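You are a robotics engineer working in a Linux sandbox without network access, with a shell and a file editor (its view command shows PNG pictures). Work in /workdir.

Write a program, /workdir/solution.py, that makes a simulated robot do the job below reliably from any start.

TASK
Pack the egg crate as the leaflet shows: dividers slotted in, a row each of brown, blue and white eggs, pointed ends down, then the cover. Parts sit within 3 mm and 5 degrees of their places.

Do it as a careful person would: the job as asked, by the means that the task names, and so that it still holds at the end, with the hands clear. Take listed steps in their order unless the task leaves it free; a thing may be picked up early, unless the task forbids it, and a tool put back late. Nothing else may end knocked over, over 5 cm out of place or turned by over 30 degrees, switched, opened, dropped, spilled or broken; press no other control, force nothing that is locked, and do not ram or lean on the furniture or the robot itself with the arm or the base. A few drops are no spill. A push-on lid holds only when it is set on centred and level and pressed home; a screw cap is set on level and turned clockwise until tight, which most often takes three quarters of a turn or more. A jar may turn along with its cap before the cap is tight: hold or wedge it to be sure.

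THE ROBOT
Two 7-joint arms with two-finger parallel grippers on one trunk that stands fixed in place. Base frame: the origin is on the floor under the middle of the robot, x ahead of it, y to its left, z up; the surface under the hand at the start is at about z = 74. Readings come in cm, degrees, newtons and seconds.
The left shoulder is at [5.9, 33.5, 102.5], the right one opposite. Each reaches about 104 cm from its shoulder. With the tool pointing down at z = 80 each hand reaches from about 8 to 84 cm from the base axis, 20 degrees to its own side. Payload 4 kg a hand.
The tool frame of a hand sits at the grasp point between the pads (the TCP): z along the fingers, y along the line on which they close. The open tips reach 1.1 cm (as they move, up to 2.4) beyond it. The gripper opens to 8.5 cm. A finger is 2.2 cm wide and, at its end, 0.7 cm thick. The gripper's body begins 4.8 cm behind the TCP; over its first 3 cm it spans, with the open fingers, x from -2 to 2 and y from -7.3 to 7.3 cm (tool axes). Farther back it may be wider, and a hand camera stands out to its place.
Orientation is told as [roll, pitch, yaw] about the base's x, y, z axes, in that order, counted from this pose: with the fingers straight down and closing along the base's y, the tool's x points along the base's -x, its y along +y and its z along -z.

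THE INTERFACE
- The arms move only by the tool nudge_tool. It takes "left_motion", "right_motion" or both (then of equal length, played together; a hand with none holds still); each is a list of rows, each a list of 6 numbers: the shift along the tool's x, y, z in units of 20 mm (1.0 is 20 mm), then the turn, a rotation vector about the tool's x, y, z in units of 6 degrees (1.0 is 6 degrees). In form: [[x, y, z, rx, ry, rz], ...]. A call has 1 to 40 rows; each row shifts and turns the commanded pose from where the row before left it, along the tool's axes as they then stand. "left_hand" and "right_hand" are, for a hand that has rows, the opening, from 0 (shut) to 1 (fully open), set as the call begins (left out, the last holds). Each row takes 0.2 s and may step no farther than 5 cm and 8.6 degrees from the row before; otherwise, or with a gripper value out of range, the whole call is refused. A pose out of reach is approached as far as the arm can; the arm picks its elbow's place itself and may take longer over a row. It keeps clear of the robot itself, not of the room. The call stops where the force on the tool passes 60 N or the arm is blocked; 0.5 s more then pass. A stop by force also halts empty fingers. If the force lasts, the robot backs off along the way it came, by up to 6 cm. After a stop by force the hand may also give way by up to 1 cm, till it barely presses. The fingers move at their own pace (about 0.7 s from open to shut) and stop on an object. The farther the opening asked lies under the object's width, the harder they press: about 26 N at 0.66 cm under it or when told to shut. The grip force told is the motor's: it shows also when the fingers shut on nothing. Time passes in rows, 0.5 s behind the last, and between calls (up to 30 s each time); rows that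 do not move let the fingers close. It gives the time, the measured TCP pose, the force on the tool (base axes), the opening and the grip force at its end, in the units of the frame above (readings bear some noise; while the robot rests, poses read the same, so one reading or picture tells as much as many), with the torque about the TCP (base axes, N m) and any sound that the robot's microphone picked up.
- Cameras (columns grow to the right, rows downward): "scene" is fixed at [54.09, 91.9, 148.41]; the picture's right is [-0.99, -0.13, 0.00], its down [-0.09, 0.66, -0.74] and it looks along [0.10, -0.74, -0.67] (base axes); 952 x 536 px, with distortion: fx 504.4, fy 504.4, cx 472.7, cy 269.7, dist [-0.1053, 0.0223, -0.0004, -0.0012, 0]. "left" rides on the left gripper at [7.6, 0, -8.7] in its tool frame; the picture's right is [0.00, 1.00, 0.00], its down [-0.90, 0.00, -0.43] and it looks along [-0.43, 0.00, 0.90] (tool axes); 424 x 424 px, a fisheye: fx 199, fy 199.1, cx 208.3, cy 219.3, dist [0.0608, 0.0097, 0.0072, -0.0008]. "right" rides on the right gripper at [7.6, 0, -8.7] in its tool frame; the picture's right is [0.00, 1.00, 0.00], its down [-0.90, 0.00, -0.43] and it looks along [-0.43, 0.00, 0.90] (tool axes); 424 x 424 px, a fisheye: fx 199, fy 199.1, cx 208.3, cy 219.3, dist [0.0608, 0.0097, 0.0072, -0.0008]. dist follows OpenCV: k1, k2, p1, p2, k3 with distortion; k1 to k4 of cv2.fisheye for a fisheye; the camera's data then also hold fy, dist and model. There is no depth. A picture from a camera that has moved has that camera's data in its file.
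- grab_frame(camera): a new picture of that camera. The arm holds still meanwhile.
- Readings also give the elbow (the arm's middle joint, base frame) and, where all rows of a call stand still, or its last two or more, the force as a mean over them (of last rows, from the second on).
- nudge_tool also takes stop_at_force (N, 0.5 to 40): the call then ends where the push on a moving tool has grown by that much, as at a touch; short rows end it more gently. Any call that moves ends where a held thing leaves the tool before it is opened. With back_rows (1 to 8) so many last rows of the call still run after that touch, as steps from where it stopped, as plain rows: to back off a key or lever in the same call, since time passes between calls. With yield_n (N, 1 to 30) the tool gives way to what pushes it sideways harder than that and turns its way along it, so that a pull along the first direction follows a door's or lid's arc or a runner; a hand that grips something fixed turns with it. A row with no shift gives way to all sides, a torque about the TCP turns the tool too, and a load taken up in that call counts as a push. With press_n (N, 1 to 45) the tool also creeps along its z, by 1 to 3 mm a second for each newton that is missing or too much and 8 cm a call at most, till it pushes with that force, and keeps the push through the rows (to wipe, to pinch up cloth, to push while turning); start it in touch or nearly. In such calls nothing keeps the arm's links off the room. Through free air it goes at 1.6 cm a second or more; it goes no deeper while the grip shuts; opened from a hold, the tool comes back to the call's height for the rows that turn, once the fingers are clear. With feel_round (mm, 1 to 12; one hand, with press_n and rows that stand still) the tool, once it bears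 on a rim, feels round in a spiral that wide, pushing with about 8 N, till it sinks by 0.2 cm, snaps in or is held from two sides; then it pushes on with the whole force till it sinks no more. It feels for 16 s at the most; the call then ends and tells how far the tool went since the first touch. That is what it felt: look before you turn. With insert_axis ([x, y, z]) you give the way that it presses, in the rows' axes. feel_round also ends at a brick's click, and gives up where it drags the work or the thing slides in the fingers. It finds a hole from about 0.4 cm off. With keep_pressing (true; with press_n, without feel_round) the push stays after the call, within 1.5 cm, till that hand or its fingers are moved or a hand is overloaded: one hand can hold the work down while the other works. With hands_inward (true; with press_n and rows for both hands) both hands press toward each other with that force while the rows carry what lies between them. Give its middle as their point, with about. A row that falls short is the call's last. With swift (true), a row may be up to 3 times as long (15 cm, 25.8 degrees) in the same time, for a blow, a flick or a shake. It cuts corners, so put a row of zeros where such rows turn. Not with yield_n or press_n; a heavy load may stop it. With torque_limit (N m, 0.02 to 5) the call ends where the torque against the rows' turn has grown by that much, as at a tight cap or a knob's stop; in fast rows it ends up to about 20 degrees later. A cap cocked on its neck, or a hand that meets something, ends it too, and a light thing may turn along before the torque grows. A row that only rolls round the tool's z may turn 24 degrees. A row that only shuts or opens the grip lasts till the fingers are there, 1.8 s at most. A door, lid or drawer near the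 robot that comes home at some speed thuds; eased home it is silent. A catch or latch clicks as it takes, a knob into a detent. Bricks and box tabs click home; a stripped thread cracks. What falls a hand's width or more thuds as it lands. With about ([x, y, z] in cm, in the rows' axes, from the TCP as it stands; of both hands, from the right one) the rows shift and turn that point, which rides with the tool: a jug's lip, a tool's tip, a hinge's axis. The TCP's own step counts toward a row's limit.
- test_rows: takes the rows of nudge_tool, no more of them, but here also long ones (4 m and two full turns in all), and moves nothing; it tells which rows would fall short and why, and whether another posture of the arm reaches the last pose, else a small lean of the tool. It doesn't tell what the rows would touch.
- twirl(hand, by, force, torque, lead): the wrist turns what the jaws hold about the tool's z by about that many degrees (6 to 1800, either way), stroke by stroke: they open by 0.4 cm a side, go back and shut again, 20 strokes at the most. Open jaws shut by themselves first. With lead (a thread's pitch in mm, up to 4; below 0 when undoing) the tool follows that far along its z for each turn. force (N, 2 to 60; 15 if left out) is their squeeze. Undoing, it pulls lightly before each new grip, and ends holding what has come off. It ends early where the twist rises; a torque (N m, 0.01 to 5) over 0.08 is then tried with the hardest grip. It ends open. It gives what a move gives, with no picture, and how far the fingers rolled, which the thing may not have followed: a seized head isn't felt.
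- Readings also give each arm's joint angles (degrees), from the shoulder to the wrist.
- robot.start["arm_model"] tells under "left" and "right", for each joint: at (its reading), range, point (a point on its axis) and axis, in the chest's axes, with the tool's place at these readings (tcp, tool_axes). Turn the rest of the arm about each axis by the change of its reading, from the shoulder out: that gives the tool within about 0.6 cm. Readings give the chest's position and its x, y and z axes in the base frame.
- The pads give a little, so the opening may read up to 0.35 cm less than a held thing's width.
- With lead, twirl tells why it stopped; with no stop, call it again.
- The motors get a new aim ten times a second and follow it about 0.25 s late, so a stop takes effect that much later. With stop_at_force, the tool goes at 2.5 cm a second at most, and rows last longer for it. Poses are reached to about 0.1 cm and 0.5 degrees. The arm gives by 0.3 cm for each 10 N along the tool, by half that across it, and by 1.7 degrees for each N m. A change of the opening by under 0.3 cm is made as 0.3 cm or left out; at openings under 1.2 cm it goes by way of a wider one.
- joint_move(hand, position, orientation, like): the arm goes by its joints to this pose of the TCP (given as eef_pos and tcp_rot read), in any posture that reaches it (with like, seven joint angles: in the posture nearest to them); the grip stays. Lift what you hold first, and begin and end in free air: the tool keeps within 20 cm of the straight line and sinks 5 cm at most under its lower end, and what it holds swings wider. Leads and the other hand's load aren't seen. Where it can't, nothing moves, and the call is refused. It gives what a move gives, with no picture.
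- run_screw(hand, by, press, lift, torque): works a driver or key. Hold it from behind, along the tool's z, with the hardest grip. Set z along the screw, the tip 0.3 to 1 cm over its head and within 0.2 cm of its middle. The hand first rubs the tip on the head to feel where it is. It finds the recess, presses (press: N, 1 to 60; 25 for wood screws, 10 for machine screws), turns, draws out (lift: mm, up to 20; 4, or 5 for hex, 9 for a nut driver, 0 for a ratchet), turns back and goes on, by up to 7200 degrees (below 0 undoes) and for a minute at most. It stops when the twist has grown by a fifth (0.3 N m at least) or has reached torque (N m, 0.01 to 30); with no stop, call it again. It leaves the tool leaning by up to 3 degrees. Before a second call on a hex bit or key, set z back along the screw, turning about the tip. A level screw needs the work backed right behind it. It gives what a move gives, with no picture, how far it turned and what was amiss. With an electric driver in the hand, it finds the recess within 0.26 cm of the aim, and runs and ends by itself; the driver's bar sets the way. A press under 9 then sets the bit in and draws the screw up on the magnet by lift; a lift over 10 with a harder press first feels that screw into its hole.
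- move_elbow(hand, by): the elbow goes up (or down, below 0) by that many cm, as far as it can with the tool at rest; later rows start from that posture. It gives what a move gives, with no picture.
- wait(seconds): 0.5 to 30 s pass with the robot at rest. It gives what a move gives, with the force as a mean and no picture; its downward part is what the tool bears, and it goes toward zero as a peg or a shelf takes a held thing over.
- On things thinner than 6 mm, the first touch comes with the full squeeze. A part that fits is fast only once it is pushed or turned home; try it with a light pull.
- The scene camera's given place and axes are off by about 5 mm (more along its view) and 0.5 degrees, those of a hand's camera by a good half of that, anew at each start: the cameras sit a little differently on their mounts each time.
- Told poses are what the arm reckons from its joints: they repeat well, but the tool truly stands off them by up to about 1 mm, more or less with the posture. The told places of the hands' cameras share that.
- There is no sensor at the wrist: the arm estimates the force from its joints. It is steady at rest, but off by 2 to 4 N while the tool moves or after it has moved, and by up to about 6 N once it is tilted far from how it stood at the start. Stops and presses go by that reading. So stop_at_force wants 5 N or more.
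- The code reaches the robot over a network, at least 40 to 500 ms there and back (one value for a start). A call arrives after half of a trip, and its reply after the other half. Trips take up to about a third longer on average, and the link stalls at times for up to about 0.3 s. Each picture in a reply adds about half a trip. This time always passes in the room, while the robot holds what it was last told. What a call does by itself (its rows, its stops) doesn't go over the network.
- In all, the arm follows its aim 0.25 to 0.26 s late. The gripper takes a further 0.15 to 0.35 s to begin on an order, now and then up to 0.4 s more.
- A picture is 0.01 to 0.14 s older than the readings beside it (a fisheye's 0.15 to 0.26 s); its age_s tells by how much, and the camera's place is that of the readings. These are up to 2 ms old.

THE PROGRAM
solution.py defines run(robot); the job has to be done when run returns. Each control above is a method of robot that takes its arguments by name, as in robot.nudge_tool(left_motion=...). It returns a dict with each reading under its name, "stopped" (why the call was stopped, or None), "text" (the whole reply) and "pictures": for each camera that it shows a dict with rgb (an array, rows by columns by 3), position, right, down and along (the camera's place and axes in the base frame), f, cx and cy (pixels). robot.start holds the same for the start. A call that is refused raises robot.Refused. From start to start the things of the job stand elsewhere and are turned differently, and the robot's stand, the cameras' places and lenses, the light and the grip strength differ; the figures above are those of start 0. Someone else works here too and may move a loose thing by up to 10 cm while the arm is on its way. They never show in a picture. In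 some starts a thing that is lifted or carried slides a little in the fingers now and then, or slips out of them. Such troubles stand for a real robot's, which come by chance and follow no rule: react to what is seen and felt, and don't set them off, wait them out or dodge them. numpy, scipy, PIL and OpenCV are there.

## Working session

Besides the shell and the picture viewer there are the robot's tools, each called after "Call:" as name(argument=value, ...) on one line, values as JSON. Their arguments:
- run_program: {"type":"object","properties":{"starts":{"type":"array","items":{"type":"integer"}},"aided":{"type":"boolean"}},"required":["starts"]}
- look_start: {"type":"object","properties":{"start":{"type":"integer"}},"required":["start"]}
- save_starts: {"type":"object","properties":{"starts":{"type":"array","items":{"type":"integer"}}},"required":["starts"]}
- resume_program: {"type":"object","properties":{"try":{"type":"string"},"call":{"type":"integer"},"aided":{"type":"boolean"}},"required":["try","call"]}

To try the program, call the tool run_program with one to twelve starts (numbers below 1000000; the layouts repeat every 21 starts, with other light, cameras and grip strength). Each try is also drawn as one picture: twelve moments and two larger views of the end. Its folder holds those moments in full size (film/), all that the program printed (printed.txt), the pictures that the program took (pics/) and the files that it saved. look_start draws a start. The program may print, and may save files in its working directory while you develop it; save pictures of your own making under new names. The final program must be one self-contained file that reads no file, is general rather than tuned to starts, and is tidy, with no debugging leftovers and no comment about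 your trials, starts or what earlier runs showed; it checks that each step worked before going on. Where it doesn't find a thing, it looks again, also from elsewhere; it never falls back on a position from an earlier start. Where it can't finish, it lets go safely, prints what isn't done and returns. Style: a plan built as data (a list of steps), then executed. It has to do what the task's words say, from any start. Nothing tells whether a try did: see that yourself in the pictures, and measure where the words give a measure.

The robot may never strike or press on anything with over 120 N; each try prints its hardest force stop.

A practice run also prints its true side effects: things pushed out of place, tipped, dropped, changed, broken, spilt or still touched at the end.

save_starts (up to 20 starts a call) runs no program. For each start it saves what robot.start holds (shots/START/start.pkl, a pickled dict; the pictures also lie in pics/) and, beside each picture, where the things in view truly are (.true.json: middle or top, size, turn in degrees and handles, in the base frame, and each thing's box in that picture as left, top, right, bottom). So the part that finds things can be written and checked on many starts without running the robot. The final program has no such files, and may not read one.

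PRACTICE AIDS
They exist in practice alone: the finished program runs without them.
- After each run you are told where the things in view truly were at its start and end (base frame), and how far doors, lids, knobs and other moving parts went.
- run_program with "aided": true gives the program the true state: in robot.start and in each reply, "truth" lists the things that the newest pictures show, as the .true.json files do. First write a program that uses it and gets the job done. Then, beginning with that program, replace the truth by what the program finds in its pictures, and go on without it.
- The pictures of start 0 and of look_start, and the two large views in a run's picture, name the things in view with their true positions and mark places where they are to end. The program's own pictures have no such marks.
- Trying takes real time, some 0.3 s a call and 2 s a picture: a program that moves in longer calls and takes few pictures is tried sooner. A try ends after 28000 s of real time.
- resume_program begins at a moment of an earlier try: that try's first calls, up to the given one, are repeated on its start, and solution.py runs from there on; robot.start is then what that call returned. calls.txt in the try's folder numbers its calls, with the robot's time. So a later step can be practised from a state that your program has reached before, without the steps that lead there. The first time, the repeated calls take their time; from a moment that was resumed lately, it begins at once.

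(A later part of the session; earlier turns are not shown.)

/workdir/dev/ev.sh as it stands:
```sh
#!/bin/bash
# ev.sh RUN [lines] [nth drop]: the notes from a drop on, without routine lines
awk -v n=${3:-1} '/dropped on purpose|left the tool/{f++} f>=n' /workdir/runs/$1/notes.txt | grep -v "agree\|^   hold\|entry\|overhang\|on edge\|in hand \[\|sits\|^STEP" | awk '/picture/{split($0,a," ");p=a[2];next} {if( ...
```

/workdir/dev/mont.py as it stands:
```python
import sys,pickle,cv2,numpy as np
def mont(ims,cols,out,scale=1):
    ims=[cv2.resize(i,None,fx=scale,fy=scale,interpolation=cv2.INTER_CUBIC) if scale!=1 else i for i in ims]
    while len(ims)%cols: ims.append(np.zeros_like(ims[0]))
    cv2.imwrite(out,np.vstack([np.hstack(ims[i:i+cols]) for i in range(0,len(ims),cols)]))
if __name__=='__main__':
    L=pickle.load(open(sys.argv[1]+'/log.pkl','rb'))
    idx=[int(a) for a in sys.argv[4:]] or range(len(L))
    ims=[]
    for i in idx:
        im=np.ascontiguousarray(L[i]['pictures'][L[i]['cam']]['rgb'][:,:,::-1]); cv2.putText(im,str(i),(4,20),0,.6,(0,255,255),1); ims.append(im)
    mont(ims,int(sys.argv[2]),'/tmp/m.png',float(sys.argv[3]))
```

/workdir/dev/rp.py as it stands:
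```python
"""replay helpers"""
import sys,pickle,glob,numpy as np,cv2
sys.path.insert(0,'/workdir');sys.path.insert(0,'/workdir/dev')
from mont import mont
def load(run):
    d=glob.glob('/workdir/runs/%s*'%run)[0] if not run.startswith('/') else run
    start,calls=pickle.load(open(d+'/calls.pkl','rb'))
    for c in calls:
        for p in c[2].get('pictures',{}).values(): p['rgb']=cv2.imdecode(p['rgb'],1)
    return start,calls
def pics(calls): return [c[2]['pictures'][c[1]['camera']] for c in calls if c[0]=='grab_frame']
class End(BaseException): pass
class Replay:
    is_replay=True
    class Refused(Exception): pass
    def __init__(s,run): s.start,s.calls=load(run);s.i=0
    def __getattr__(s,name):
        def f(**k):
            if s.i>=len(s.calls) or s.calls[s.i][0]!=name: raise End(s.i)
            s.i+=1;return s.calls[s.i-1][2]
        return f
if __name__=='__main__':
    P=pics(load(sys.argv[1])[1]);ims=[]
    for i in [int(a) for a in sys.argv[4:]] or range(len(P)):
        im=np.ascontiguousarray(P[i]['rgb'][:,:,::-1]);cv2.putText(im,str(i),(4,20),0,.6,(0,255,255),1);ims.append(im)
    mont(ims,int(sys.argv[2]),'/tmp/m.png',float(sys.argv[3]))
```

```bash
cd /workdir; W=200 dev/ev.sh 018_start20 14 1; tail -5 runs/018_start20/printed.txt | cut -c1-300; python3 - <<'E'
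import sys;sys.path.insert(0,'dev')
from rp import *
s,c=load('018_start20')
names=set()
last={}
for i,x in enumerate(c):
    for t in x[2].get('truth',[]) or []:
        if 'brown' in t['name']:
            p=np.round(t['centre'],0).tolist()
            if last.get(t['name'])!=p: print(i,t['name'],t['centre'],t.get('tilt')); last[t['name']]=p
E
```

```text
   !! dropped on purpose at <79.34 14.50 86.42 y-53.1 t145.1>
PRINT brown egg 1: it is not in the hand
[40]   recognise brown evidence 0.26 <84.03 -1.58 80.18 y-25.4 t149.6> score -0.11 <84.69 -1.54 80.06 y38.5 t119.9> [-0.15 -0.13 -0.16 -0.16 -0.15 -0.13 -0.13 -0.11 -0.12 -0.15 -0.12 -0.14]
   recognise brown evidence 0.22 <78.38 -9.52 76.06 y-32.2 t42.3> score 0.23 <78.92 -10.95 74.98 y-146.5 t82.8> [-0.04  0.    0.01  0.04 -0.04  0.07 -0.04 -0.02 -0.04 -0.02  0.23 -0.07]
   recognise brown evidence 0.22 <81.62 -14.10 75.90 y-7.6 t94.2> score 0.07 <80.22 -14.85 74.60 y-80.8 t74.6> [ 0.03 -0.05  0.03 -0.    0.02 -0.08  0.07 -0.01  0.02 -0.02 -0.13 -0.07]
[44]   recognise brown evidence 0.25 <84.02 -1.64 79.84 y-28.4 t29.4> score -0.11 <84.34 -1.26 80.37 y-101.5 t59.6> [-0.14 -0.14 -0.18 -0.14 -0.14 -0.15 -0.11 -0.14 -0.14 -0.14 -0.14 -0.14]
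   recognise brown evidence 0.23 <81.60 -14.23 75.76 y-107.9 t33.1> score 0.08 <80.53 -15.30 74.38 y81.7 t94.2> [ 0.05 -0.05  0.05 -0.04 -0.01  0.    0.06  0.01  0.08 -0.02  0.05  0.05]
   recognise brown evidence 0.23 <78.05 -9.45 76.14 y-13.3 t41.2> score 0.07 <77.95 -10.45 75.38 y-123.2 t101.3> [-0.02 -0.01 -0.06 -0.03 -0.06 -0.03 -0.05 -0.05 -0.05 -0.05  0.07 -0.08]
[48]   recognise brown evidence 0.50 <84.00 -4.88 79.14 y-6.7 t41.3> score -0.02 <85.52 -5.07 78.41 y-104.8 t86.3> [-0.09 -0.08 -0.12 -0.15 -0.06 -0.09 -0.08 -0.09 -0.12 -0.09 -0.02 -0.05]
   recognise brown evidence 0.16 <81.27 -14.31 76.03 y-97.9 t41.4> score 0.01 <80.14 -14.82 75.51 y-44.7 t68.4> [-0.08 -0.17 -0.09 -0.11 -0.06 -0.07  0.01 -0.09 -0.1  -0.08 -0.09 -0.11]
   recognise brown evidence 0.16 <83.89 -2.04 81.87 y-37.6 t102.2> score -0.09 <83.44 -2.40 82.35 y-145.0 t104.4> [-0.11 -0.09 -0.13 -0.11 -0.1  -0.11 -0.14 -0.14 -0.13 -0.13 -0.09 -0.13]
[52]   recognise brown evidence 0.24 <83.95 -0.47 80.11 y-71.4 t94.4> score 0.24 <86.65 -3.04 77.63 y0.5 t11.6> [ 0.24  0.16  0.04  0.15  0.08  0.17  0.18  0.13  0.15 -0.03  0.09  0.1 ]
   recognise brown evidence 0.14 <80.03 21.94 75.49 y-112.3 t45.5> score 0.16 <80.08 21.70 74.50 y86.7 t98.8> [ 0.03  0.11  0.11 -0.03 -0.05 -0.    0.06  0.1   0.16  0.05  0.16 -0.03]
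   recognise brown evidence 0.13 <52.77 35.00 75.54 y-60.6 t74.0> score -0.01 <52.14 35.68 73.51 y63.3 t64.9> [-0.11 -0.09 -0.1  -0.01 -0.05 -0.14 -0.12 -0.13 -0.02 -0.12 -0.07 -0.06]
Not done: brown egg 1, brown egg 3, brown egg 4, blue egg 3, blue egg 4, blue egg 2, blue egg 1, white egg 2, white egg 1, white egg 3, white egg 4, cover
0 brown egg [70.7, -23.3, 77.4] 0
0 brown egg [65.9, -15.6, 77.4] 0
1 brown egg [70.7, -23.3, 77.4] 0
1 brown egg [65.9, -15.6, 77.4] 0
2 brown egg [70.7, -23.3, 77.4] 0
2 brown egg [65.9, -15.6, 77.4] 0
3 brown egg [70.7, -23.3, 77.4] 0
3 brown egg [65.9, -15.6, 77.4] 0
4 brown egg [70.7, -23.3, 77.4] 0
4 brown egg [65.9, -15.6, 77.4] 0
5 brown egg [70.7, -23.3, 77.4] 0
5 brown egg [65.9, -15.6, 77.4] 0
6 brown egg [70.7, -23.3, 77.4] 0
6 brown egg [65.9, -15.6, 77.4] 0
7 brown egg [70.7, -23.3, 77.4] 0
7 brown egg [65.9, -15.6, 77.4] 0
8 brown egg [70.7, -23.3, 77.4] 0
8 brown egg [65.9, -15.6, 77.4] 0
9 brown egg [70.7, -23.3, 77.4] 0
9 brown egg [65.9, -15.6, 77.4] 0
10 brown egg [70.7, -23.3, 77.4] 0
10 brown egg [65.9, -15.6, 77.4] 0
11 brown egg [70.7, -23.3, 77.4] 0
11 brown egg [65.9, -15.6, 77.4] 0
12 brown egg [70.7, -23.3, 77.4] 0
12 brown egg [65.9, -15.6, 77.4] 0
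13 brown egg [70.7, -23.3, 77.4] 0
13 brown egg [65.9, -15.6, 77.4] 0
14 brown egg [70.7, -23.3, 77.4] 0
14 brown egg [65.9, -15.6, 77.4] 0
15 brown egg [70.7, -23.3, 77.4] 0
15 brown egg [65.9, -15.6, 77.4] 0
16 brown egg [70.7, -23.3, 77.4] 0
16 brown egg [65.9, -15.6, 77.4] 0
17 brown egg [70.7, -23.3, 77.4] 0
17 brown egg [65.9, -15.6, 77.4] 0
18 brown egg [70.7, -23.3, 77.4] 0
18 brown egg [65.9, -15.6, 77.4] 0
19 brown egg [70.7, -23.3, 77.4] 0
19 brown egg [65.9, -15.6, 77.4] 0
20 brown egg [70.7, -23.3, 77.4] 0
20 brown egg [65.9, -15.6, 77.4] 0
21 brown egg [70.7, -23.3, 77.4] 0
21 brown egg [65.9, -15.6, 77.4] 0
22 brown egg [70.7, -23.3, 77.4] 0
22 brown egg [65.9, -15.6, 77.4] 0
23 brown egg [70.7, -23.3, 77.4] 0
23 brown egg [65.9, -15.6, 77.4] 0
24 brown egg [70.7, -23.3, 77.4] 0
24 brown egg [65.9, -15.6, 77.4] 0
25 brown egg [70.7, -23.3, 77.4] 0
25 brown egg [65.9, -15.6, 77.4] 0
26 brown egg [70.7, -23.3, 77.4] 0
26 brown egg [65.9, -15.6, 77.4] 0
27 brown egg [70.7, -23.3, 77.4] 0
27 brown egg [65.9, -15.6, 77.4] 0
28 brown egg [70.7, -23.3, 77.4] 0
28 brown egg [65.9, -15.6, 77.4] 0
29 brown egg [70.7, -23.3, 77.4] 0
29 brown egg [65.9, -15.6, 77.4] 0
30 brown egg [70.7, -23.3, 77.4] 0
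30 brown egg [65.9, -15.6, 77.4] 0
31 brown egg [70.7, -23.3, 77.4] 0
31 brown egg [65.9, -15.6, 77.4] 0
32 brown egg [70.7, -23.3, 77.4] 0
32 brown egg [65.9, -15.6, 77.4] 0
33 brown egg [70.7, -23.3, 77.4] 0
33 brown egg [65.9, -15.6, 77.4] 0
34 brown egg [70.7, -23.3, 77.4] 0
34 brown egg [65.9, -15.6, 77.4] 0
35 brown egg [70.7, -23.3, 77.4] 0
35 brown egg [65.9, -15.6, 77.4] 0
36 brown egg [70.7, -23.3, 77.4] 0
36 brown egg [65.9, -15.6, 77.4] 0
37 brown egg [70.7, -23.3, 77.4] 0
37 brown egg [65.9, -15.6, 77.4] 0
38 brown egg [70.7, -23.3, 77.4] 0
38 brown egg [65.9, -15.6, 77.4] 0
39 brown egg [70.7, -23.3, 77.4] 0
39 brown egg [65.9, -15.6, 77.4] 0
40 brown egg [70.7, -23.3, 77.4] 0
40 brown egg [65.9, -15.6, 77.4] 0
41 brown egg [70.7, -23.3, 77.4] 0
41 brown egg [65.9, -15.6, 77.4] 0
42 brown egg [70.7, -23.3, 77.4] 0
42 brown egg [65.9, -15.6, 77.4] 0
43 brown egg [70.7, -23.3, 77.4] 0
43 brown egg [65.9, -15.6, 77.4] 0
44 brown egg [70.7, -23.3, 77.4] 0
44 brown egg [65.9, -15.6, 77.4] 0
45 brown egg [70.7, -23.3, 77.4] 0
45 brown egg [65.9, -15.6, 77.4] 0
46 brown egg [70.7, -23.3, 77.4] 0
46 brown egg [65.9, -15.6, 77.4] 0
47 brown egg [70.7, -23.3, 77.4] 0
47 brown egg [65.9, -15.6, 77.4] 0
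48 brown egg [70.7, -23.3, 77.4] 0
48 brown egg [65.9, -15.6, 77.4] 0
49 brown egg [70.7, -23.3, 77.4] 0
49 brown egg [65.9, -15.6, 77.4] 0
50 brown egg [70.7, -23.3, 77.4] 0
50 brown egg [65.9, -15.6, 77.4] 0
51 brown egg [70.7, -23.3, 77.4] 0
51 brown egg [65.9, -15.6, 77.4] 0
52 brown egg [70.7, -23.3, 77.4] 0
52 brown egg [65.9, -15.6, 77.4] 0
53 brown egg [70.7, -23.3, 77.4] 0
53 brown egg [65.9, -15.6, 77.4] 0
54 brown egg [70.7, -23.3, 77.4] 0
54 brown egg [65.9, -15.6, 77.4] 0
55 brown egg [70.7, -23.3, 77.4] 0
55 brown egg [65.9, -15.6, 77.4] 0
56 brown egg [70.7, -23.3, 77.4] 0
56 brown egg [65.9, -15.6, 77.4] 0
57 brown egg [70.7, -23.3, 77.4] 0
57 brown egg [65.9, -15.6, 77.4] 0
58 brown egg [70.7, -23.3, 77.4] 0
58 brown egg [65.9, -15.6, 77.4] 0
59 brown egg [70.7, -23.3, 77.4] 0
59 brown egg [65.9, -15.6, 77.4] 0
60 brown egg [70.7, -23.3, 77.4] 0
60 brown egg [65.9, -15.6, 77.4] 0
61 brown egg [70.7, -23.3, 77.4] 0
61 brown egg [65.9, -15.6, 77.4] 0
62 brown egg [70.7, -23.3, 77.4] 0
62 brown egg [65.9, -15.6, 77.4] 0
63 brown egg [70.7, -23.3, 77.4] 0
63 brown egg [65.9, -15.6, 77.4] 0
64 brown egg [70.7, -23.3, 77.4] 0
64 brown egg [65.9, -15.6, 77.4] 0
65 brown egg [70.7, -23.3, 77.4] 0
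65 brown egg [65.9, -15.6, 77.4] 0
66 brown egg [70.7, -23.3, 77.4] 0
66 brown egg [65.9, -15.6, 77.4] 0
67 brown egg [70.7, -23.3, 77.4] 0
67 brown egg [65.9, -15.6, 77.4] 0
68 brown egg [70.7, -23.3, 77.4] 0
68 brown egg [65.9, -15.6, 77.4] 0
69 brown egg [70.7, -23.3, 77.4] 0
69 brown egg [65.9, -15.6, 77.4] 0
70 brown egg [70.7, -23.3, 77.4] 0
70 brown egg [65.9, -15.6, 77.4] 0
71 brown egg [70.7, -23.3, 77.4] 0
71 brown egg [65.9, -15.6, 77.4] 0
72 brown egg [70.7, -23.3, 77.4] 0
72 brown egg [65.9, -15.6, 77.4] 0
73 brown egg [70.7, -23.3, 77.4] 0
73 brown egg [65.9, -15.6, 77.4] 0
74 brown egg [70.7, -23.3, 77.4] 0
74 brown egg [65.9, -15.6, 77.4] 0
75 brown egg [70.7, -23.3, 77.4] 0
75 brown egg [65.9, -15.6, 77.4] 0
76 brown egg [70.7, -23.3, 77.4] 0
76 brown egg [65.9, -15.6, 77.4] 0
77 brown egg [70.7, -23.3, 77.4] 0
77 brown egg [65.9, -15.6, 77.4] 0
78 brown egg [70.7, -23.3, 77.4] 0
78 brown egg [65.9, -15.6, 77.4] 0
79 brown egg [70.7, -23.3, 77.4] 0
79 brown egg [65.9, -15.6, 77.4] 0
80 brown egg [70.7, -23.3, 77.4] 0
80 brown egg [65.9, -15.6, 77.4] 0
81 brown egg [70.7, -23.3, 77.4] 0
81 brown egg [65.9, -15.6, 77.4] 0
82 brown egg [70.7, -23.3, 77.4] 0
82 brown egg [65.9, -15.6, 77.4] 0
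83 brown egg [70.7, -23.3, 77.4] 0
83 brown egg [65.9, -15.6, 77.4] 0
84 brown egg [70.7, -23.3, 77.4] 0
84 brown egg [65.9, -15.6, 77.4] 0
85 brown egg [70.7, -23.3, 77.4] 0
85 brown egg [65.9, -15.6, 77.4] 0
86 brown egg [70.7, -23.3, 77.4] 0
86 brown egg [65.9, -15.6, 77.4] 0
87 brown egg [70.7, -23.3, 77.4] 0
87 brown egg [65.9, -15.6, 77.4] 0
88 brown egg [70.7, -23.3, 77.4] 0
88 brown egg [65.9, -15.6, 77.4] 0
89 brown egg [70.7, -23.3, 77.4] 0
89 brown egg [65.9, -15.6, 77.4] 0
90 brown egg [70.7, -23.3, 77.4] 0
90 brown egg [65.9, -15.6, 77.4] 0
91 brown egg [70.7, -23.3, 77.4] 0
91 brown egg [65.9, -15.6, 77.4] 0
92 brown egg [70.7, -23.3, 77.4] 0
92 brown egg [65.9, -15.6, 77.4] 0
93 brown egg [70.7, -23.3, 77.4] 0
93 brown egg [65.9, -15.6, 77.4] 0
94 brown egg [70.7, -23.3, 77.4] 0
94 brown egg [65.9, -15.6, 77.4] 0
95 brown egg [70.7, -23.3, 77.4] 0
95 brown egg [65.9, -15.6, 77.4] 0
96 brown egg [70.7, -23.3, 77.4] 0
96 brown egg [65.9, -15.6, 77.4] 0
97 brown egg [70.7, -23.3, 77.4] 0
97 brown egg [65.9, -15.6, 77.4] 0
98 brown egg [70.7, -23.3, 77.4] 0
98 brown egg [65.9, -15.6, 77.4] 0
99 brown egg [70.7, -23.3, 77.4] 0
99 brown egg [65.9, -15.6, 77.4] 0
100 brown egg [70.7, -23.3, 77.4] 0
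100 brown egg [65.9, -15.6, 77.4] 0
101 brown egg [70.7, -23.3, 77.4] 0
101 brown egg [65.9, -15.6, 77.4] 0
102 brown egg [70.7, -23.3, 77.4] 0
102 brown egg [65.9, -15.6, 77.4] 0
103 brown egg [70.7, -23.3, 77.4] 0
103 brown egg [65.9, -15.6, 77.4] 0
104 brown egg [70.7, -23.3, 77.4] 0
104 brown egg [65.9, -15.6, 77.4] 0
105 brown egg [70.7, -23.3, 77.4] 0
105 brown egg [65.9, -15.6, 77.4] 0
106 brown egg [70.7, -23.3, 77.4] 0
106 brown egg [65.9, -15.6, 77.4] 0
107 brown egg [70.7, -23.3, 77.4] 0
107 brown egg [65.9, -15.6, 77.4] 0
108 brown egg [70.7, -23.3, 77.4] 0
108 brown egg [65.9, -15.6, 77.4] 0
109 brown egg [70.7, -23.3, 77.4] 0
109 brown egg [65.9, -15.6, 77.4] 0
110 brown egg [70.7, -23.3, 77.4] 0
110 brown egg [65.9, -15.6, 77.4] 0
111 brown egg [70.7, -23.3, 77.4] 0
111 brown egg [65.9, -15.6, 77.4] 0
112 brown egg [70.7, -23.3, 77.4] 0
112 brown egg [65.9, -15.6, 77.4] 0
113 brown egg [70.7, -23.3, 77.4] 0
113 brown egg [65.9, -15.6, 77.4] 0
114 brown egg [70.7, -23.3, 77.4] 0
114 brown egg [65.9, -15.6, 77.4] 0
115 brown egg [70.7, -23.3, 77.4] 0
115 brown egg [65.9, -15.6, 77.4] 0
116 brown egg [70.7, -23.3, 77.4] 0
116 brown egg [65.9, -15.6, 77.4] 0
117 brown egg [70.7, -23.3, 77.4] 0
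117 brown egg [65.9, -15.6, 77.4] 0
118 brown egg [70.7, -23.3, 77.4] 0
118 brown egg [65.9, -15.6, 77.4] 0
119 brown egg [70.7, -23.3, 77.4] 0
119 brown egg [65.9, -15.6, 77.4] 0
120 brown egg [70.7, -23.3, 77.4] 0
120 brown egg [65.9, -15.6, 77.4] 0
121 brown egg [70.7, -23.3, 77.4] 0
121 brown egg [65.9, -15.6, 77.4] 0
122 brown egg [70.7, -23.3, 77.4] 0
122 brown egg [65.9, -15.6, 77.4] 0
123 brown egg [70.7, -23.3, 77.4] 0
123 brown egg [65.9, -15.6, 77.4] 0
124 brown egg [70.7, -23.3, 77.4] 0
124 brown egg [65.9, -15.6, 77.4] 0
125 brown egg [70.7, -23.3, 77.4] 0
125 brown egg [65.9, -15.6, 77.4] 0
126 brown egg [70.7, -23.3, 77.4] 0
126 brown egg [65.9, -15.6, 77.4] 0
127 brown egg [70.7, -23.3, 77.4] 0
127 brown egg [65.9, -15.6, 77.4] 0
128 brown egg [70.7, -23.3, 77.4] 0
128 brown egg [65.9, -15.6, 77.4] 0
129 brown egg [70.7, -23.3, 77.4] 0
129 brown egg [65.9, -15.6, 77.4] 0
130 brown egg [70.7, -23.3, 77.4] 0
130 brown egg [65.9, -15.6, 77.4] 0
131 brown egg [70.7, -23.3, 77.4] 0
131 brown egg [65.9, -15.6, 77.4] 0
132 brown egg [70.7, -23.3, 77.4] 0
132 brown egg [65.9, -15.6, 77.4] 0
133 brown egg [70.7, -23.3, 77.4] 0
133 brown egg [65.9, -15.6, 77.4] 0
134 brown egg [70.7, -23.3, 77.4] 0
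134 brown egg [65.9, -15.6, 77.4] 0
135 brown egg [70.7, -23.3, 77.4] 0
135 brown egg [65.9, -15.6, 77.4] 0
136 brown egg [70.7, -23.3, 77.4] 0
136 brown egg [65.9, -15.6, 77.4] 0
137 brown egg [70.7, -23.3, 77.4] 0
137 brown egg [65.9, -15.6, 77.4] 0
138 brown egg [70.7, -23.3, 77.4] 0
138 brown egg [65.9, -15.7, 77.4] 1
139 brown egg [70.7, -23.3, 77.4] 0
139 brown egg [65.9, -15.7, 78.9] 1
140 brown egg [70.7, -23.3, 77.4] 0
140 brown egg [65.9, -15.7, 84.4] 1
141 brown egg [70.7, -23.3, 77.4] 0
141 brown egg [78.5, 17.2, 84.4] 1
142 brown egg [70.7, -23.3, 77.4] 0
142 brown egg [78.5, 17.2, 84.4] 1
143 brown egg [70.7, -23.3, 77.4] 0
143 brown egg [78.6, 17.2, 79.0] 1
144 brown egg [70.7, -23.3, 77.4] 0
144 brown egg [78.6, 17.2, 79.0] 1
145 brown egg [70.7, -23.3, 77.4] 0
145 brown egg [78.5, 17.2, 79.0] 1
146 brown egg [70.7, -23.3, 77.4] 0
146 brown egg [78.4, 17.2, 77.4] 1
147 brown egg [70.7, -23.3, 77.4] 0
147 brown egg [78.4, 17.2, 77.4] 0
148 brown egg [70.7, -23.3, 77.4] 0
148 brown egg [78.4, 17.2, 77.4] 0
149 brown egg [70.7, -23.3, 77.4] 0
149 brown egg [78.4, 17.2, 77.4] 0
150 brown egg [70.7, -23.3, 77.4] 0
150 brown egg [78.4, 17.2, 77.4] 0
151 brown egg [70.7, -23.3, 77.4] 0
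151 brown egg [78.4, 17.2, 77.4] 0
152 brown egg [70.7, -23.3, 77.4] 0
152 brown egg [78.4, 17.2, 77.4] 0
153 brown egg [70.7, -23.3, 77.4] 0
153 brown egg [78.4, 17.2, 77.4] 0
154 brown egg [70.7, -23.3, 77.4] 0
154 brown egg [78.4, 17.2, 77.4] 0
155 brown egg [70.7, -23.3, 77.4] 0
155 brown egg [78.4, 17.2, 77.4] 0
156 brown egg [70.7, -23.3, 77.4] 0
156 brown egg [78.4, 17.2, 77.4] 0
157 brown egg [70.7, -23.3, 77.4] 0
157 brown egg [78.4, 17.2, 77.4] 0
158 brown egg [70.7, -23.3, 77.4] 0
158 brown egg [78.4, 17.2, 77.4] 0
159 brown egg [70.7, -23.3, 77.4] 0
159 brown egg [78.4, 17.2, 77.4] 0
160 brown egg [70.7, -23.3, 77.4] 0
160 brown egg [78.4, 17.2, 77.4] 0
161 brown egg [70.7, -23.3, 77.4] 0
161 brown egg [78.4, 17.4, 77.4] 12
162 brown egg [70.7, -23.3, 77.4] 0
162 brown egg [78.4, 17.4, 77.4] 12
163 brown egg [70.7, -23.3, 77.4] 0
163 brown egg [78.4, 17.4, 77.4] 12
164 brown egg [70.7, -23.3, 77.4] 0
164 brown egg [78.4, 17.4, 77.4] 12
165 brown egg [70.7, -23.3, 77.4] 0
165 brown egg [78.4, 17.4, 77.4] 12
166 brown egg [70.7, -23.3, 77.4] 0
166 brown egg [78.4, 17.4, 77.4] 12
167 brown egg [70.7, -23.3, 77.4] 0
167 brown egg [78.4, 17.4, 77.4] 12
168 brown egg [70.7, -23.3, 77.4] 0
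168 brown egg [78.4, 17.4, 77.4] 12
169 brown egg [70.7, -23.3, 77.4] 0
169 brown egg [78.4, 17.4, 77.4] 12
170 brown egg [70.7, -23.3, 77.4] 0
170 brown egg [78.4, 17.4, 77.4] 12
171 brown egg [70.7, -23.3, 77.4] 0
171 brown egg [78.4, 17.4, 77.4] 12
172 brown egg [70.7, -23.3, 77.4] 0
172 brown egg [78.4, 17.4, 77.4] 12
173 brown egg [70.7, -23.3, 77.4] 0
173 brown egg [78.4, 17.4, 77.4] 12
174 brown egg [70.7, -23.3, 77.4] 0
174 brown egg [78.4, 17.4, 77.4] 12
175 brown egg [70.7, -23.3, 77.4] 0
175 brown egg [78.4, 17.4, 77.4] 12
176 brown egg [70.7, -23.3, 77.4] 0
176 brown egg [78.4, 17.4, 77.4] 12
< truncated lines 370-1237 >
...78.4, 17.4, 77.4] 12
611 brown egg [70.7, -23.3, 77.4] 0
611 brown egg [78.4, 17.4, 77.4] 12
612 brown egg [70.7, -23.3, 77.4] 0
612 brown egg [78.4, 17.4, 77.4] 12
613 brown egg [70.7, -23.3, 77.4] 0
613 brown egg [78.4, 17.4, 77.4] 12
614 brown egg [70.7, -23.3, 77.4] 0
614 brown egg [78.4, 17.4, 77.4] 12
615 brown egg [70.7, -23.3, 77.4] 0
615 brown egg [78.4, 17.4, 77.4] 12
616 brown egg [70.7, -23.3, 77.4] 0
616 brown egg [78.4, 17.4, 77.4] 12
617 brown egg [70.7, -23.3, 77.4] 0
617 brown egg [78.4, 17.4, 77.4] 12
618 brown egg [70.7, -23.3, 77.4] 0
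618 brown egg [78.4, 17.4, 77.4] 12
619 brown egg [70.7, -23.3, 77.4] 0
619 brown egg [78.4, 17.4, 77.4] 12
620 brown egg [70.7, -23.3, 77.4] 0
620 brown egg [78.4, 17.4, 77.4] 12
621 brown egg [70.7, -23.3, 77.4] 0
621 brown egg [78.4, 17.4, 77.4] 12
622 brown egg [70.7, -23.3, 77.4] 0
622 brown egg [78.4, 17.4, 77.4] 12
623 brown egg [70.7, -23.3, 77.4] 0
623 brown egg [78.4, 17.4, 77.4] 12
624 brown egg [70.7, -23.3, 77.4] 0
624 brown egg [78.4, 17.4, 77.4] 12
625 brown egg [70.7, -23.3, 77.4] 0
625 brown egg [78.4, 17.4, 77.4] 12
626 brown egg [70.7, -23.3, 77.4] 0
626 brown egg [78.4, 17.4, 77.4] 12
627 brown egg [70.7, -23.3, 77.4] 0
627 brown egg [78.4, 17.4, 77.4] 12
628 brown egg [70.7, -23.3, 77.4] 0
628 brown egg [78.4, 17.4, 77.4] 12
629 brown egg [70.7, -23.3, 77.4] 0
629 brown egg [78.4, 17.4, 77.4] 12
630 brown egg [70.7, -23.3, 77.4] 0
630 brown egg [78.4, 17.4, 77.4] 12
631 brown egg [70.7, -23.3, 77.4] 0
631 brown egg [78.4, 17.4, 77.4] 12
632 brown egg [70.7, -23.3, 77.4] 0
632 brown egg [78.4, 17.4, 77.4] 12
633 brown egg [70.7, -23.3, 77.4] 0
633 brown egg [78.4, 17.4, 77.4] 12
634 brown egg [70.7, -23.3, 77.4] 0
634 brown egg [78.4, 17.4, 77.4] 12
635 brown egg [70.7, -23.3, 77.4] 0
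635 brown egg [78.4, 17.4, 77.4] 12
636 brown egg [70.7, -23.3, 77.4] 0
636 brown egg [78.4, 17.4, 77.4] 12
637 brown egg [70.7, -23.3, 77.4] 0
637 brown egg [78.4, 17.4, 77.4] 12
638 brown egg [70.7, -23.3, 77.4] 0
638 brown egg [78.4, 17.4, 77.4] 12
639 brown egg [70.7, -23.3, 77.4] 0
639 brown egg [78.4, 17.4, 77.4] 12
640 brown egg [70.7, -23.3, 77.4] 0
640 brown egg [78.4, 17.4, 77.4] 12
641 brown egg [70.7, -23.3, 77.4] 0
641 brown egg [78.4, 17.4, 77.4] 12
642 brown egg [70.7, -23.3, 77.4] 0
642 brown egg [78.4, 17.4, 77.4] 12
643 brown egg [70.7, -23.3, 77.4] 0
643 brown egg [78.4, 17.4, 77.4] 12
644 brown egg [70.7, -23.3, 77.4] 0
644 brown egg [78.4, 17.4, 77.4] 12
645 brown egg [70.7, -23.3, 77.4] 0
645 brown egg [78.4, 17.4, 77.4] 12
646 brown egg [70.7, -23.3, 77.4] 0
646 brown egg [78.4, 17.4, 77.4] 12
647 brown egg [70.7, -23.3, 77.4] 0
647 brown egg [78.4, 17.4, 77.4] 12
648 brown egg [70.7, -23.3, 77.4] 0
648 brown egg [78.4, 17.4, 77.4] 12
649 brown egg [70.7, -23.3, 77.4] 0
649 brown egg [78.4, 17.4, 77.4] 12
650 brown egg [70.7, -23.3, 77.4] 0
650 brown egg [78.4, 17.4, 77.4] 12
651 brown egg [70.7, -23.3, 77.4] 0
651 brown egg [78.4, 17.4, 77.4] 12
652 brown egg [70.7, -23.3, 77.4] 0
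652 brown egg [78.4, 17.4, 77.4] 12
653 brown egg [70.7, -23.3, 77.4] 0
653 brown egg [78.4, 17.4, 77.4] 12
654 brown egg [70.7, -23.3, 77.4] 0
654 brown egg [78.4, 17.4, 77.4] 12
655 brown egg [70.7, -23.3, 77.4] 0
655 brown egg [78.4, 17.4, 77.4] 12
656 brown egg [70.7, -23.3, 77.4] 0
656 brown egg [78.4, 17.4, 77.4] 12
657 brown egg [70.7, -23.3, 77.4] 0
657 brown egg [78.4, 17.4, 77.4] 12
658 brown egg [70.7, -23.3, 77.4] 0
658 brown egg [78.4, 17.4, 77.4] 12
659 brown egg [70.7, -23.3, 77.4] 0
659 brown egg [78.4, 17.4, 77.4] 12
660 brown egg [70.7, -23.3, 77.4] 0
660 brown egg [78.4, 17.4, 77.4] 12
661 brown egg [70.7, -23.3, 77.4] 0
661 brown egg [78.4, 17.4, 77.4] 12
662 brown egg [70.7, -23.3, 77.4] 0
662 brown egg [78.4, 17.4, 77.4] 12
663 brown egg [70.7, -23.3, 77.4] 0
663 brown egg [78.4, 17.4, 77.4] 12
664 brown egg [70.7, -23.3, 77.4] 0
664 brown egg [78.4, 17.4, 77.4] 12
665 brown egg [70.7, -23.3, 77.4] 0
665 brown egg [78.4, 17.4, 77.4] 12
666 brown egg [70.7, -23.3, 77.4] 0
666 brown egg [78.4, 17.4, 77.4] 12
667 brown egg [70.7, -23.3, 77.4] 0
667 brown egg [78.4, 17.4, 77.4] 12
668 brown egg [70.7, -23.3, 77.4] 0
668 brown egg [78.4, 17.4, 77.4] 12
669 brown egg [70.7, -23.3, 77.4] 0
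669 brown egg [78.4, 17.4, 77.4] 12
670 brown egg [70.7, -23.3, 77.4] 0
670 brown egg [78.4, 17.4, 77.4] 12
671 brown egg [70.7, -23.3, 77.4] 0
671 brown egg [78.4, 17.4, 77.4] 12
672 brown egg [70.7, -23.3, 77.4] 0
672 brown egg [78.4, 17.4, 77.4] 12
673 brown egg [70.7, -23.3, 77.4] 0
673 brown egg [78.4, 17.4, 77.4] 12
674 brown egg [70.7, -23.3, 77.4] 0
674 brown egg [78.4, 17.4, 77.4] 12
675 brown egg [70.7, -23.3, 77.4] 0
675 brown egg [78.4, 17.4, 77.4] 12
676 brown egg [70.7, -23.3, 77.4] 0
676 brown egg [78.4, 17.4, 77.4] 12
677 brown egg [70.7, -23.3, 77.4] 0
677 brown egg [78.4, 17.4, 77.4] 12
678 brown egg [70.7, -23.3, 77.4] 0
678 brown egg [78.4, 17.4, 77.4] 12
679 brown egg [70.7, -23.3, 77.4] 0
679 brown egg [78.4, 17.4, 77.4] 12
680 brown egg [70.7, -23.3, 77.4] 0
680 brown egg [78.4, 17.4, 77.4] 12
681 brown egg [70.7, -23.3, 77.4] 0
681 brown egg [78.4, 17.4, 77.4] 12
682 brown egg [70.7, -23.3, 77.4] 0
682 brown egg [78.4, 17.4, 77.4] 12
683 brown egg [70.7, -23.3, 77.4] 0
683 brown egg [78.4, 17.4, 77.4] 12
684 brown egg [70.7, -23.3, 77.4] 0
684 brown egg [78.4, 17.4, 77.4] 12
685 brown egg [70.7, -23.3, 77.4] 0
685 brown egg [78.4, 17.4, 77.4] 12
686 brown egg [70.7, -23.3, 77.4] 0
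686 brown egg [78.4, 17.4, 77.4] 12
687 brown egg [70.7, -23.3, 77.4] 0
687 brown egg [78.4, 17.4, 77.4] 12
688 brown egg [70.7, -23.3, 77.4] 0
688 brown egg [78.4, 17.4, 77.4] 12
689 brown egg [70.7, -23.3, 77.4] 0
689 brown egg [78.4, 17.4, 77.4] 12
690 brown egg [70.7, -23.3, 77.4] 0
690 brown egg [78.4, 17.4, 77.4] 12
691 brown egg [70.7, -23.3, 77.4] 0
691 brown egg [78.4, 17.4, 77.4] 12
692 brown egg [70.7, -23.3, 77.4] 0
692 brown egg [78.4, 17.4, 77.4] 12
693 brown egg [70.7, -23.3, 77.4] 0
693 brown egg [78.4, 17.4, 77.4] 12
694 brown egg [70.7, -23.3, 77.4] 0
694 brown egg [78.4, 17.4, 77.4] 12
695 brown egg [70.7, -23.3, 77.4] 0
695 brown egg [78.4, 17.4, 77.4] 12
696 brown egg [70.7, -23.3, 77.4] 0
696 brown egg [78.4, 17.4, 77.4] 12
697 brown egg [70.7, -23.3, 77.4] 0
697 brown egg [78.4, 17.4, 77.4] 12
698 brown egg [70.7, -23.3, 77.4] 0
698 brown egg [78.4, 17.4, 77.4] 12
699 brown egg [70.7, -23.3, 77.4] 0
699 brown egg [78.4, 17.4, 77.4] 12
700 brown egg [70.7, -23.3, 77.4] 0
700 brown egg [78.4, 17.4, 77.4] 12
701 brown egg [70.7, -23.3, 77.4] 0
701 brown egg [78.4, 17.4, 77.4] 12
702 brown egg [70.7, -23.3, 77.4] 0
702 brown egg [78.4, 17.4, 77.4] 12
703 brown egg [70.7, -23.3, 77.4] 0
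703 brown egg [78.4, 17.4, 77.4] 12
704 brown egg [70.7, -23.3, 77.4] 0
704 brown egg [78.4, 17.4, 77.4] 12
705 brown egg [70.7, -23.3, 77.4] 0
705 brown egg [78.4, 17.4, 77.4] 12
706 brown egg [70.7, -23.3, 77.4] 0
706 brown egg [78.4, 17.4, 77.4] 12
707 brown egg [70.7, -23.3, 77.4] 0
707 brown egg [78.4, 17.4, 77.4] 12
708 brown egg [70.7, -23.3, 77.4] 0
708 brown egg [78.4, 17.4, 77.4] 12
709 brown egg [70.7, -23.3, 77.4] 0
709 brown egg [78.4, 17.4, 77.4] 12
710 brown egg [70.7, -23.3, 77.4] 0
710 brown egg [78.4, 17.4, 77.4] 12
711 brown egg [70.7, -23.3, 77.4] 0
711 brown egg [78.4, 17.4, 77.4] 12
712 brown egg [70.7, -23.3, 77.4] 0
712 brown egg [78.4, 17.4, 77.4] 12
713 brown egg [70.7, -23.3, 77.4] 0
713 brown egg [78.4, 17.4, 77.4] 12
714 brown egg [70.7, -23.3, 77.4] 0
714 brown egg [78.4, 17.4, 77.4] 12
715 brown egg [70.7, -23.3, 77.4] 0
715 brown egg [78.4, 17.4, 77.4] 12
716 brown egg [70.7, -23.3, 77.4] 0
716 brown egg [78.4, 17.4, 77.4] 12
717 brown egg [70.7, -23.3, 77.4] 0
717 brown egg [78.4, 17.4, 77.4] 12
718 brown egg [70.7, -23.3, 77.4] 0
718 brown egg [78.4, 17.4, 77.4] 12
719 brown egg [70.7, -23.3, 77.4] 0
719 brown egg [78.4, 17.4, 77.4] 12
720 brown egg [70.7, -23.3, 77.4] 0
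720 brown egg [78.4, 17.4, 77.4] 12
721 brown egg [70.7, -23.3, 77.4] 0
721 brown egg [78.4, 17.4, 77.4] 12
722 brown egg [70.7, -23.3, 77.4] 0
722 brown egg [78.4, 17.4, 77.4] 12
723 brown egg [70.7, -23.3, 77.4] 0
723 brown egg [78.4, 17.4, 77.4] 12
724 brown egg [70.7, -23.3, 77.4] 0
724 brown egg [78.4, 17.4, 77.4] 12
725 brown egg [70.7, -23.3, 77.4] 0
725 brown egg [78.4, 17.4, 77.4] 12
726 brown egg [70.7, -23.3, 77.4] 0
726 brown egg [78.4, 17.4, 77.4] 12
727 brown egg [70.7, -23.3, 77.4] 0
727 brown egg [78.4, 17.4, 77.4] 12
728 brown egg [70.7, -23.3, 77.4] 0
728 brown egg [78.4, 17.4, 77.4] 12
729 brown egg [70.7, -23.3, 77.4] 0
729 brown egg [78.4, 17.4, 77.4] 12
730 brown egg [70.7, -23.3, 77.4] 0
730 brown egg [78.4, 17.4, 77.4] 12
731 brown egg [70.7, -23.3, 77.4] 0
731 brown egg [78.4, 17.4, 77.4] 12
732 brown egg [70.7, -23.3, 77.4] 0
732 brown egg [78.4, 17.4, 77.4] 12
733 brown egg [70.7, -23.3, 77.4] 0
733 brown egg [78.4, 17.4, 77.4] 12
734 brown egg [70.7, -23.3, 77.4] 0
734 brown egg [78.4, 17.4, 77.4] 12
735 brown egg [70.7, -23.3, 77.4] 0
735 brown egg [78.4, 17.4, 77.4] 12
736 brown egg [70.7, -23.3, 77.4] 0
736 brown egg [78.4, 17.4, 77.4] 12
737 brown egg [70.7, -23.3, 77.4] 0
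737 brown egg [78.4, 17.4, 77.4] 12
738 brown egg [70.7, -23.3, 77.4] 0
738 brown egg [78.4, 17.4, 77.4] 12
739 brown egg [70.7, -23.3, 77.4] 0
739 brown egg [78.4, 17.4, 77.4] 12
740 brown egg [70.7, -23.3, 77.4] 0
740 brown egg [78.4, 17.4, 77.4] 12
741 brown egg [70.7, -23.3, 77.4] 0
741 brown egg [78.4, 17.4, 77.4] 12
742 brown egg [70.7, -23.3, 77.4] 0
742 brown egg [78.4, 17.4, 77.4] 12
743 brown egg [70.7, -23.3, 77.4] 0
743 brown egg [78.4, 17.4, 77.4] 12
744 brown egg [70.7, -23.3, 77.4] 0
744 brown egg [78.4, 17.4, 77.4] 12
745 brown egg [70.7, -23.3, 77.4] 0
745 brown egg [78.4, 17.4, 77.4] 12
746 brown egg [70.7, -23.3, 77.4] 0
746 brown egg [78.4, 17.4, 77.4] 12
747 brown egg [70.7, -23.3, 77.4] 0
747 brown egg [78.4, 17.4, 77.4] 12
748 brown egg [70.7, -23.3, 77.4] 0
748 brown egg [78.4, 17.4, 77.4] 12
749 brown egg [70.7, -23.3, 77.4] 0
749 brown egg [78.4, 17.4, 77.4] 12
750 brown egg [70.7, -23.3, 77.4] 0
750 brown egg [78.4, 17.4, 77.4] 12
751 brown egg [70.7, -23.3, 77.4] 0
751 brown egg [78.4, 17.4, 77.4] 12
752 brown egg [70.7, -23.3, 77.4] 0
752 brown egg [78.4, 17.4, 77.4] 12
753 brown egg [70.7, -23.3, 77.4] 0
753 brown egg [78.4, 17.4, 77.4] 12
754 brown egg [70.7, -23.3, 77.4] 0
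754 brown egg [78.4, 17.4, 77.4] 12
755 brown egg [70.7, -23.3, 77.4] 0
755 brown egg [78.4, 17.4, 77.4] 12
756 brown egg [70.7, -23.3, 77.4] 0
756 brown egg [78.4, 17.4, 77.4] 12
757 brown egg [70.7, -23.3, 77.4] 0
757 brown egg [78.4, 17.4, 77.4] 12
758 brown egg [70.7, -23.3, 77.4] 0
758 brown egg [78.4, 17.4, 77.4] 12
759 brown egg [70.7, -23.3, 77.4] 0
759 brown egg [78.4, 17.4, 77.4] 12
760 brown egg [70.7, -23.3, 77.4] 0
760 brown egg [78.4, 17.4, 77.4] 12
761 brown egg [70.7, -23.3, 77.4] 0
761 brown egg [78.4, 17.4, 77.4] 12
762 brown egg [70.7, -23.3, 77.4] 0
762 brown egg [78.4, 17.4, 77.4] 12
763 brown egg [70.7, -23.3, 77.4] 0
763 brown egg [78.4, 17.4, 77.4] 12
764 brown egg [70.7, -23.3, 77.4] 0
764 brown egg [78.4, 17.4, 77.4] 12
765 brown egg [70.7, -23.3, 77.4] 0
765 brown egg [78.4, 17.4, 77.4] 12
766 brown egg [70.7, -23.3, 77.4] 0
766 brown egg [78.4, 17.4, 77.4] 12
767 brown egg [70.7, -23.3, 77.4] 0
767 brown egg [78.4, 17.4, 77.4] 12
768 brown egg [70.7, -23.3, 77.4] 0
768 brown egg [78.4, 17.4, 77.4] 12
769 brown egg [70.7, -23.3, 77.4] 0
769 brown egg [78.4, 17.4, 77.4] 12
770 brown egg [70.7, -23.3, 77.4] 0
770 brown egg [78.4, 17.4, 77.4] 12
771 brown egg [70.7, -23.3, 77.4] 0
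771 brown egg [78.4, 17.4, 77.4] 12
772 brown egg [70.7, -23.3, 77.4] 0
772 brown egg [78.4, 17.4, 77.4] 12
773 brown egg [70.7, -23.3, 77.4] 0
773 brown egg [78.4, 17.4, 77.4] 12
774 brown egg [70.7, -23.3, 77.4] 0
774 brown egg [78.4, 17.4, 77.4] 12
775 brown egg [70.7, -23.3, 77.4] 0
775 brown egg [78.4, 17.4, 77.4] 12
776 brown egg [70.7, -23.3, 77.4] 0
776 brown egg [78.4, 17.4, 77.4] 12
777 brown egg [70.7, -23.3, 77.4] 0
777 brown egg [78.4, 17.4, 77.4] 12
778 brown egg [70.7, -23.3, 77.4] 0
778 brown egg [78.4, 17.4, 77.4] 12
779 brown egg [70.7, -23.3, 77.4] 0
779 brown egg [78.4, 17.4, 77.4] 12
780 brown egg [70.7, -23.3, 77.4] 0
780 brown egg [78.4, 17.4, 77.4] 12
781 brown egg [70.7, -23.3, 77.4] 0
781 brown egg [78.4, 17.4, 77.4] 12
782 brown egg [70.7, -23.3, 77.4] 0
782 brown egg [78.4, 17.4, 77.4] 12
783 brown egg [70.7, -23.3, 77.4] 0
783 brown egg [78.4, 17.4, 77.4] 12
784 brown egg [70.7, -23.3, 77.4] 0
784 brown egg [78.4, 17.4, 77.4] 12
785 brown egg [70.7, -23.3, 77.4] 0
785 brown egg [78.4, 17.4, 77.4] 12
786 brown egg [70.7, -23.3, 77.4] 0
786 brown egg [78.4, 17.4, 77.4] 12
787 brown egg [70.7, -23.3, 77.4] 0
787 brown egg [78.4, 17.4, 77.4] 12
788 brown egg [70.7, -23.3, 77.4] 0
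788 brown egg [78.4, 17.4, 77.4] 12
789 brown egg [70.7, -23.3, 77.4] 0
789 brown egg [78.4, 17.4, 77.4] 12
790 brown egg [70.7, -23.3, 77.4] 0
790 brown egg [78.4, 17.4, 77.4] 12
791 brown egg [70.7, -23.3, 77.4] 0
791 brown egg [78.4, 17.4, 77.4] 12
792 brown egg [70.7, -23.3, 77.4] 0
792 brown egg [78.4, 17.4, 77.4] 12
793 brown egg [70.7, -23.3, 77.4] 0
793 brown egg [78.4, 17.4, 77.4] 12
794 brown egg [70.7, -23.3, 77.4] 0
794 brown egg [78.4, 17.4, 77.4] 12
795 brown egg [70.7, -23.3, 77.4] 0
795 brown egg [78.4, 17.4, 77.4] 12
796 brown egg [70.7, -23.3, 77.4] 0
796 brown egg [78.4, 17.4, 77.4] 12
797 brown egg [70.7, -23.3, 77.4] 0
797 brown egg [78.4, 17.4, 77.4] 12
798 brown egg [70.7, -23.3, 77.4] 0
798 brown egg [78.4, 17.4, 77.4] 12
799 brown egg [70.7, -23.3, 77.4] 0
799 brown egg [78.4, 17.4, 77.4] 12
800 brown egg [70.7, -23.3, 77.4] 0
800 brown egg [78.4, 17.4, 77.4] 12
801 brown egg [70.7, -23.3, 77.4] 0
801 brown egg [78.4, 17.4, 77.4] 12
802 brown egg [70.7, -23.3, 77.4] 0
802 brown egg [78.4, 17.4, 77.4] 12
803 brown egg [70.7, -23.3, 77.4] 0
803 brown egg [78.4, 17.4, 77.4] 12
804 brown egg [70.7, -23.3, 77.4] 0
804 brown egg [78.4, 17.4, 77.4] 12
805 brown egg [70.7, -23.3, 77.4] 0
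805 brown egg [78.4, 17.4, 77.4] 12
806 brown egg [70.7, -23.3, 77.4] 0
806 brown egg [78.4, 17.4, 77.4] 12
807 brown egg [70.7, -23.3, 77.4] 0
807 brown egg [78.4, 17.4, 77.4] 12
808 brown egg [70.7, -23.3, 77.4] 0
808 brown egg [78.4, 17.4, 77.4] 12
809 brown egg [70.7, -23.3, 77.4] 0
809 brown egg [78.4, 17.4, 77.4] 12
810 brown egg [70.7, -23.3, 77.4] 0
810 brown egg [78.4, 17.4, 77.4] 12
811 brown egg [70.7, -23.3, 77.4] 0
811 brown egg [78.4, 17.4, 77.4] 12
812 brown egg [70.7, -23.3, 77.4] 0
812 brown egg [78.4, 17.4, 77.4] 12
813 brown egg [70.7, -23.3, 77.4] 0
813 brown egg [78.4, 17.4, 77.4] 12
814 brown egg [70.7, -23.3, 77.4] 0
814 brown egg [78.4, 17.4, 77.4] 12
815 brown egg [70.7, -23.3, 77.4] 0
815 brown egg [78.4, 17.4, 77.4] 12
816 brown egg [70.7, -23.3, 77.4] 0
816 brown egg [78.4, 17.4, 77.4] 12
817 brown egg [70.7, -23.3, 77.4] 0
817 brown egg [78.4, 17.4, 77.4] 12
818 brown egg [70.7, -23.3, 77.4] 0
818 brown egg [78.4, 17.4, 77.4] 12
```

View /workdir/runs/018_start20/film.png

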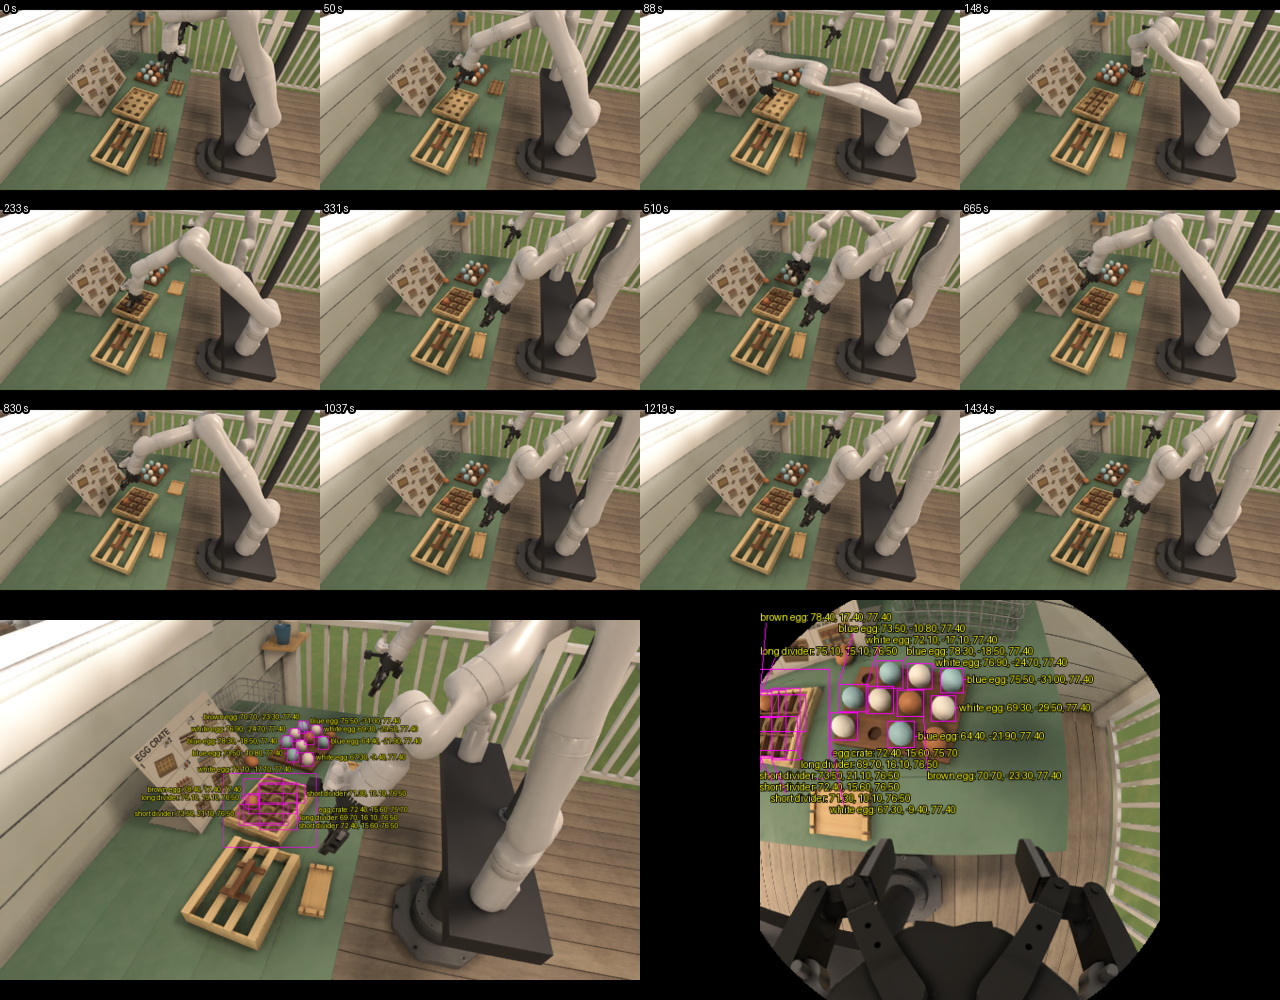

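```bash
cd /workdir; cat > dev/slips.py <<'E'
import sys,glob,pickle,numpy as np,os
for d in sorted(glob.glob('/workdir/runs/%s*'%sys.argv[1])):
    if not os.path.exists(d+'/calls.pkl'): continue
    try: s,c=pickle.load(open(d+'/calls.pkl','rb'))
    except Exception as e: continue
    for i,x in enumerate(c):
        st=x[2].get('stopped')
        if st and ('left the' in str(st) or 'slip' in str(st)):
            side='left' if 'left_motion' in x[1] else 'right'
            j=i
            while j>0 and side+'_hand' not in c[j][1]: j-=1
            print(os.path.basename(d),i,side,'w %.2f'%c[j][2][side+'_opening'],'calls since grasp',i-j,'dt %.1f'%(x[2]['t']-c[j][2]['t']),'moved',np.round(np.subtract(x[2][side+'_eef_pos'],c[j][2][side+'_eef_pos']),1))
E
python3 dev/slips.py 0
```

```text
012_start2 36 left w 0.39 calls since grasp 2 dt 3.6 moved [-0. -0.  7.]
012_start4 104 left w 0.40 calls since grasp 2 dt 2.8 moved [0.  0.  7.1]
013_start4 224 right w 4.20 calls since grasp 2 dt 3.0 moved [-0.1  0.1  7. ]
013_start7 36 left w 0.40 calls since grasp 2 dt 3.1 moved [ 0. -0.  7.]
013_start7 50 left w 0.40 calls since grasp 3 dt 4.8 moved [15.5 -9.1  7.4]
014_start2 91 left w 0.39 calls since grasp 2 dt 3.5 moved [-0.  0.  7.]
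015_start2 164 right w 4.21 calls since grasp 2 dt 3.7 moved [0.  0.  6.9]
018_start15 93 left w 0.40 calls since grasp 2 dt 3.4 moved [ 0.  -0.1  7. ]
018_start15 291 right w 4.16 calls since grasp 3 dt 5.6 moved [ 4.4 13.7  6.9]
018_start18 57 left w 0.41 calls since grasp 2 dt 2.9 moved [-0.1 -0.   7.1]
018_start18 432 left w 4.14 calls since grasp 2 dt 3.5 moved [-0.   0.   5.7]
018_start19 445 left w 4.15 calls since grasp 1 dt 1.6 moved [0.  0.  1.6]
018_start19 480 right w 4.15 calls since grasp 2 dt 3.1 moved [-0.   0.1  7. ]
```

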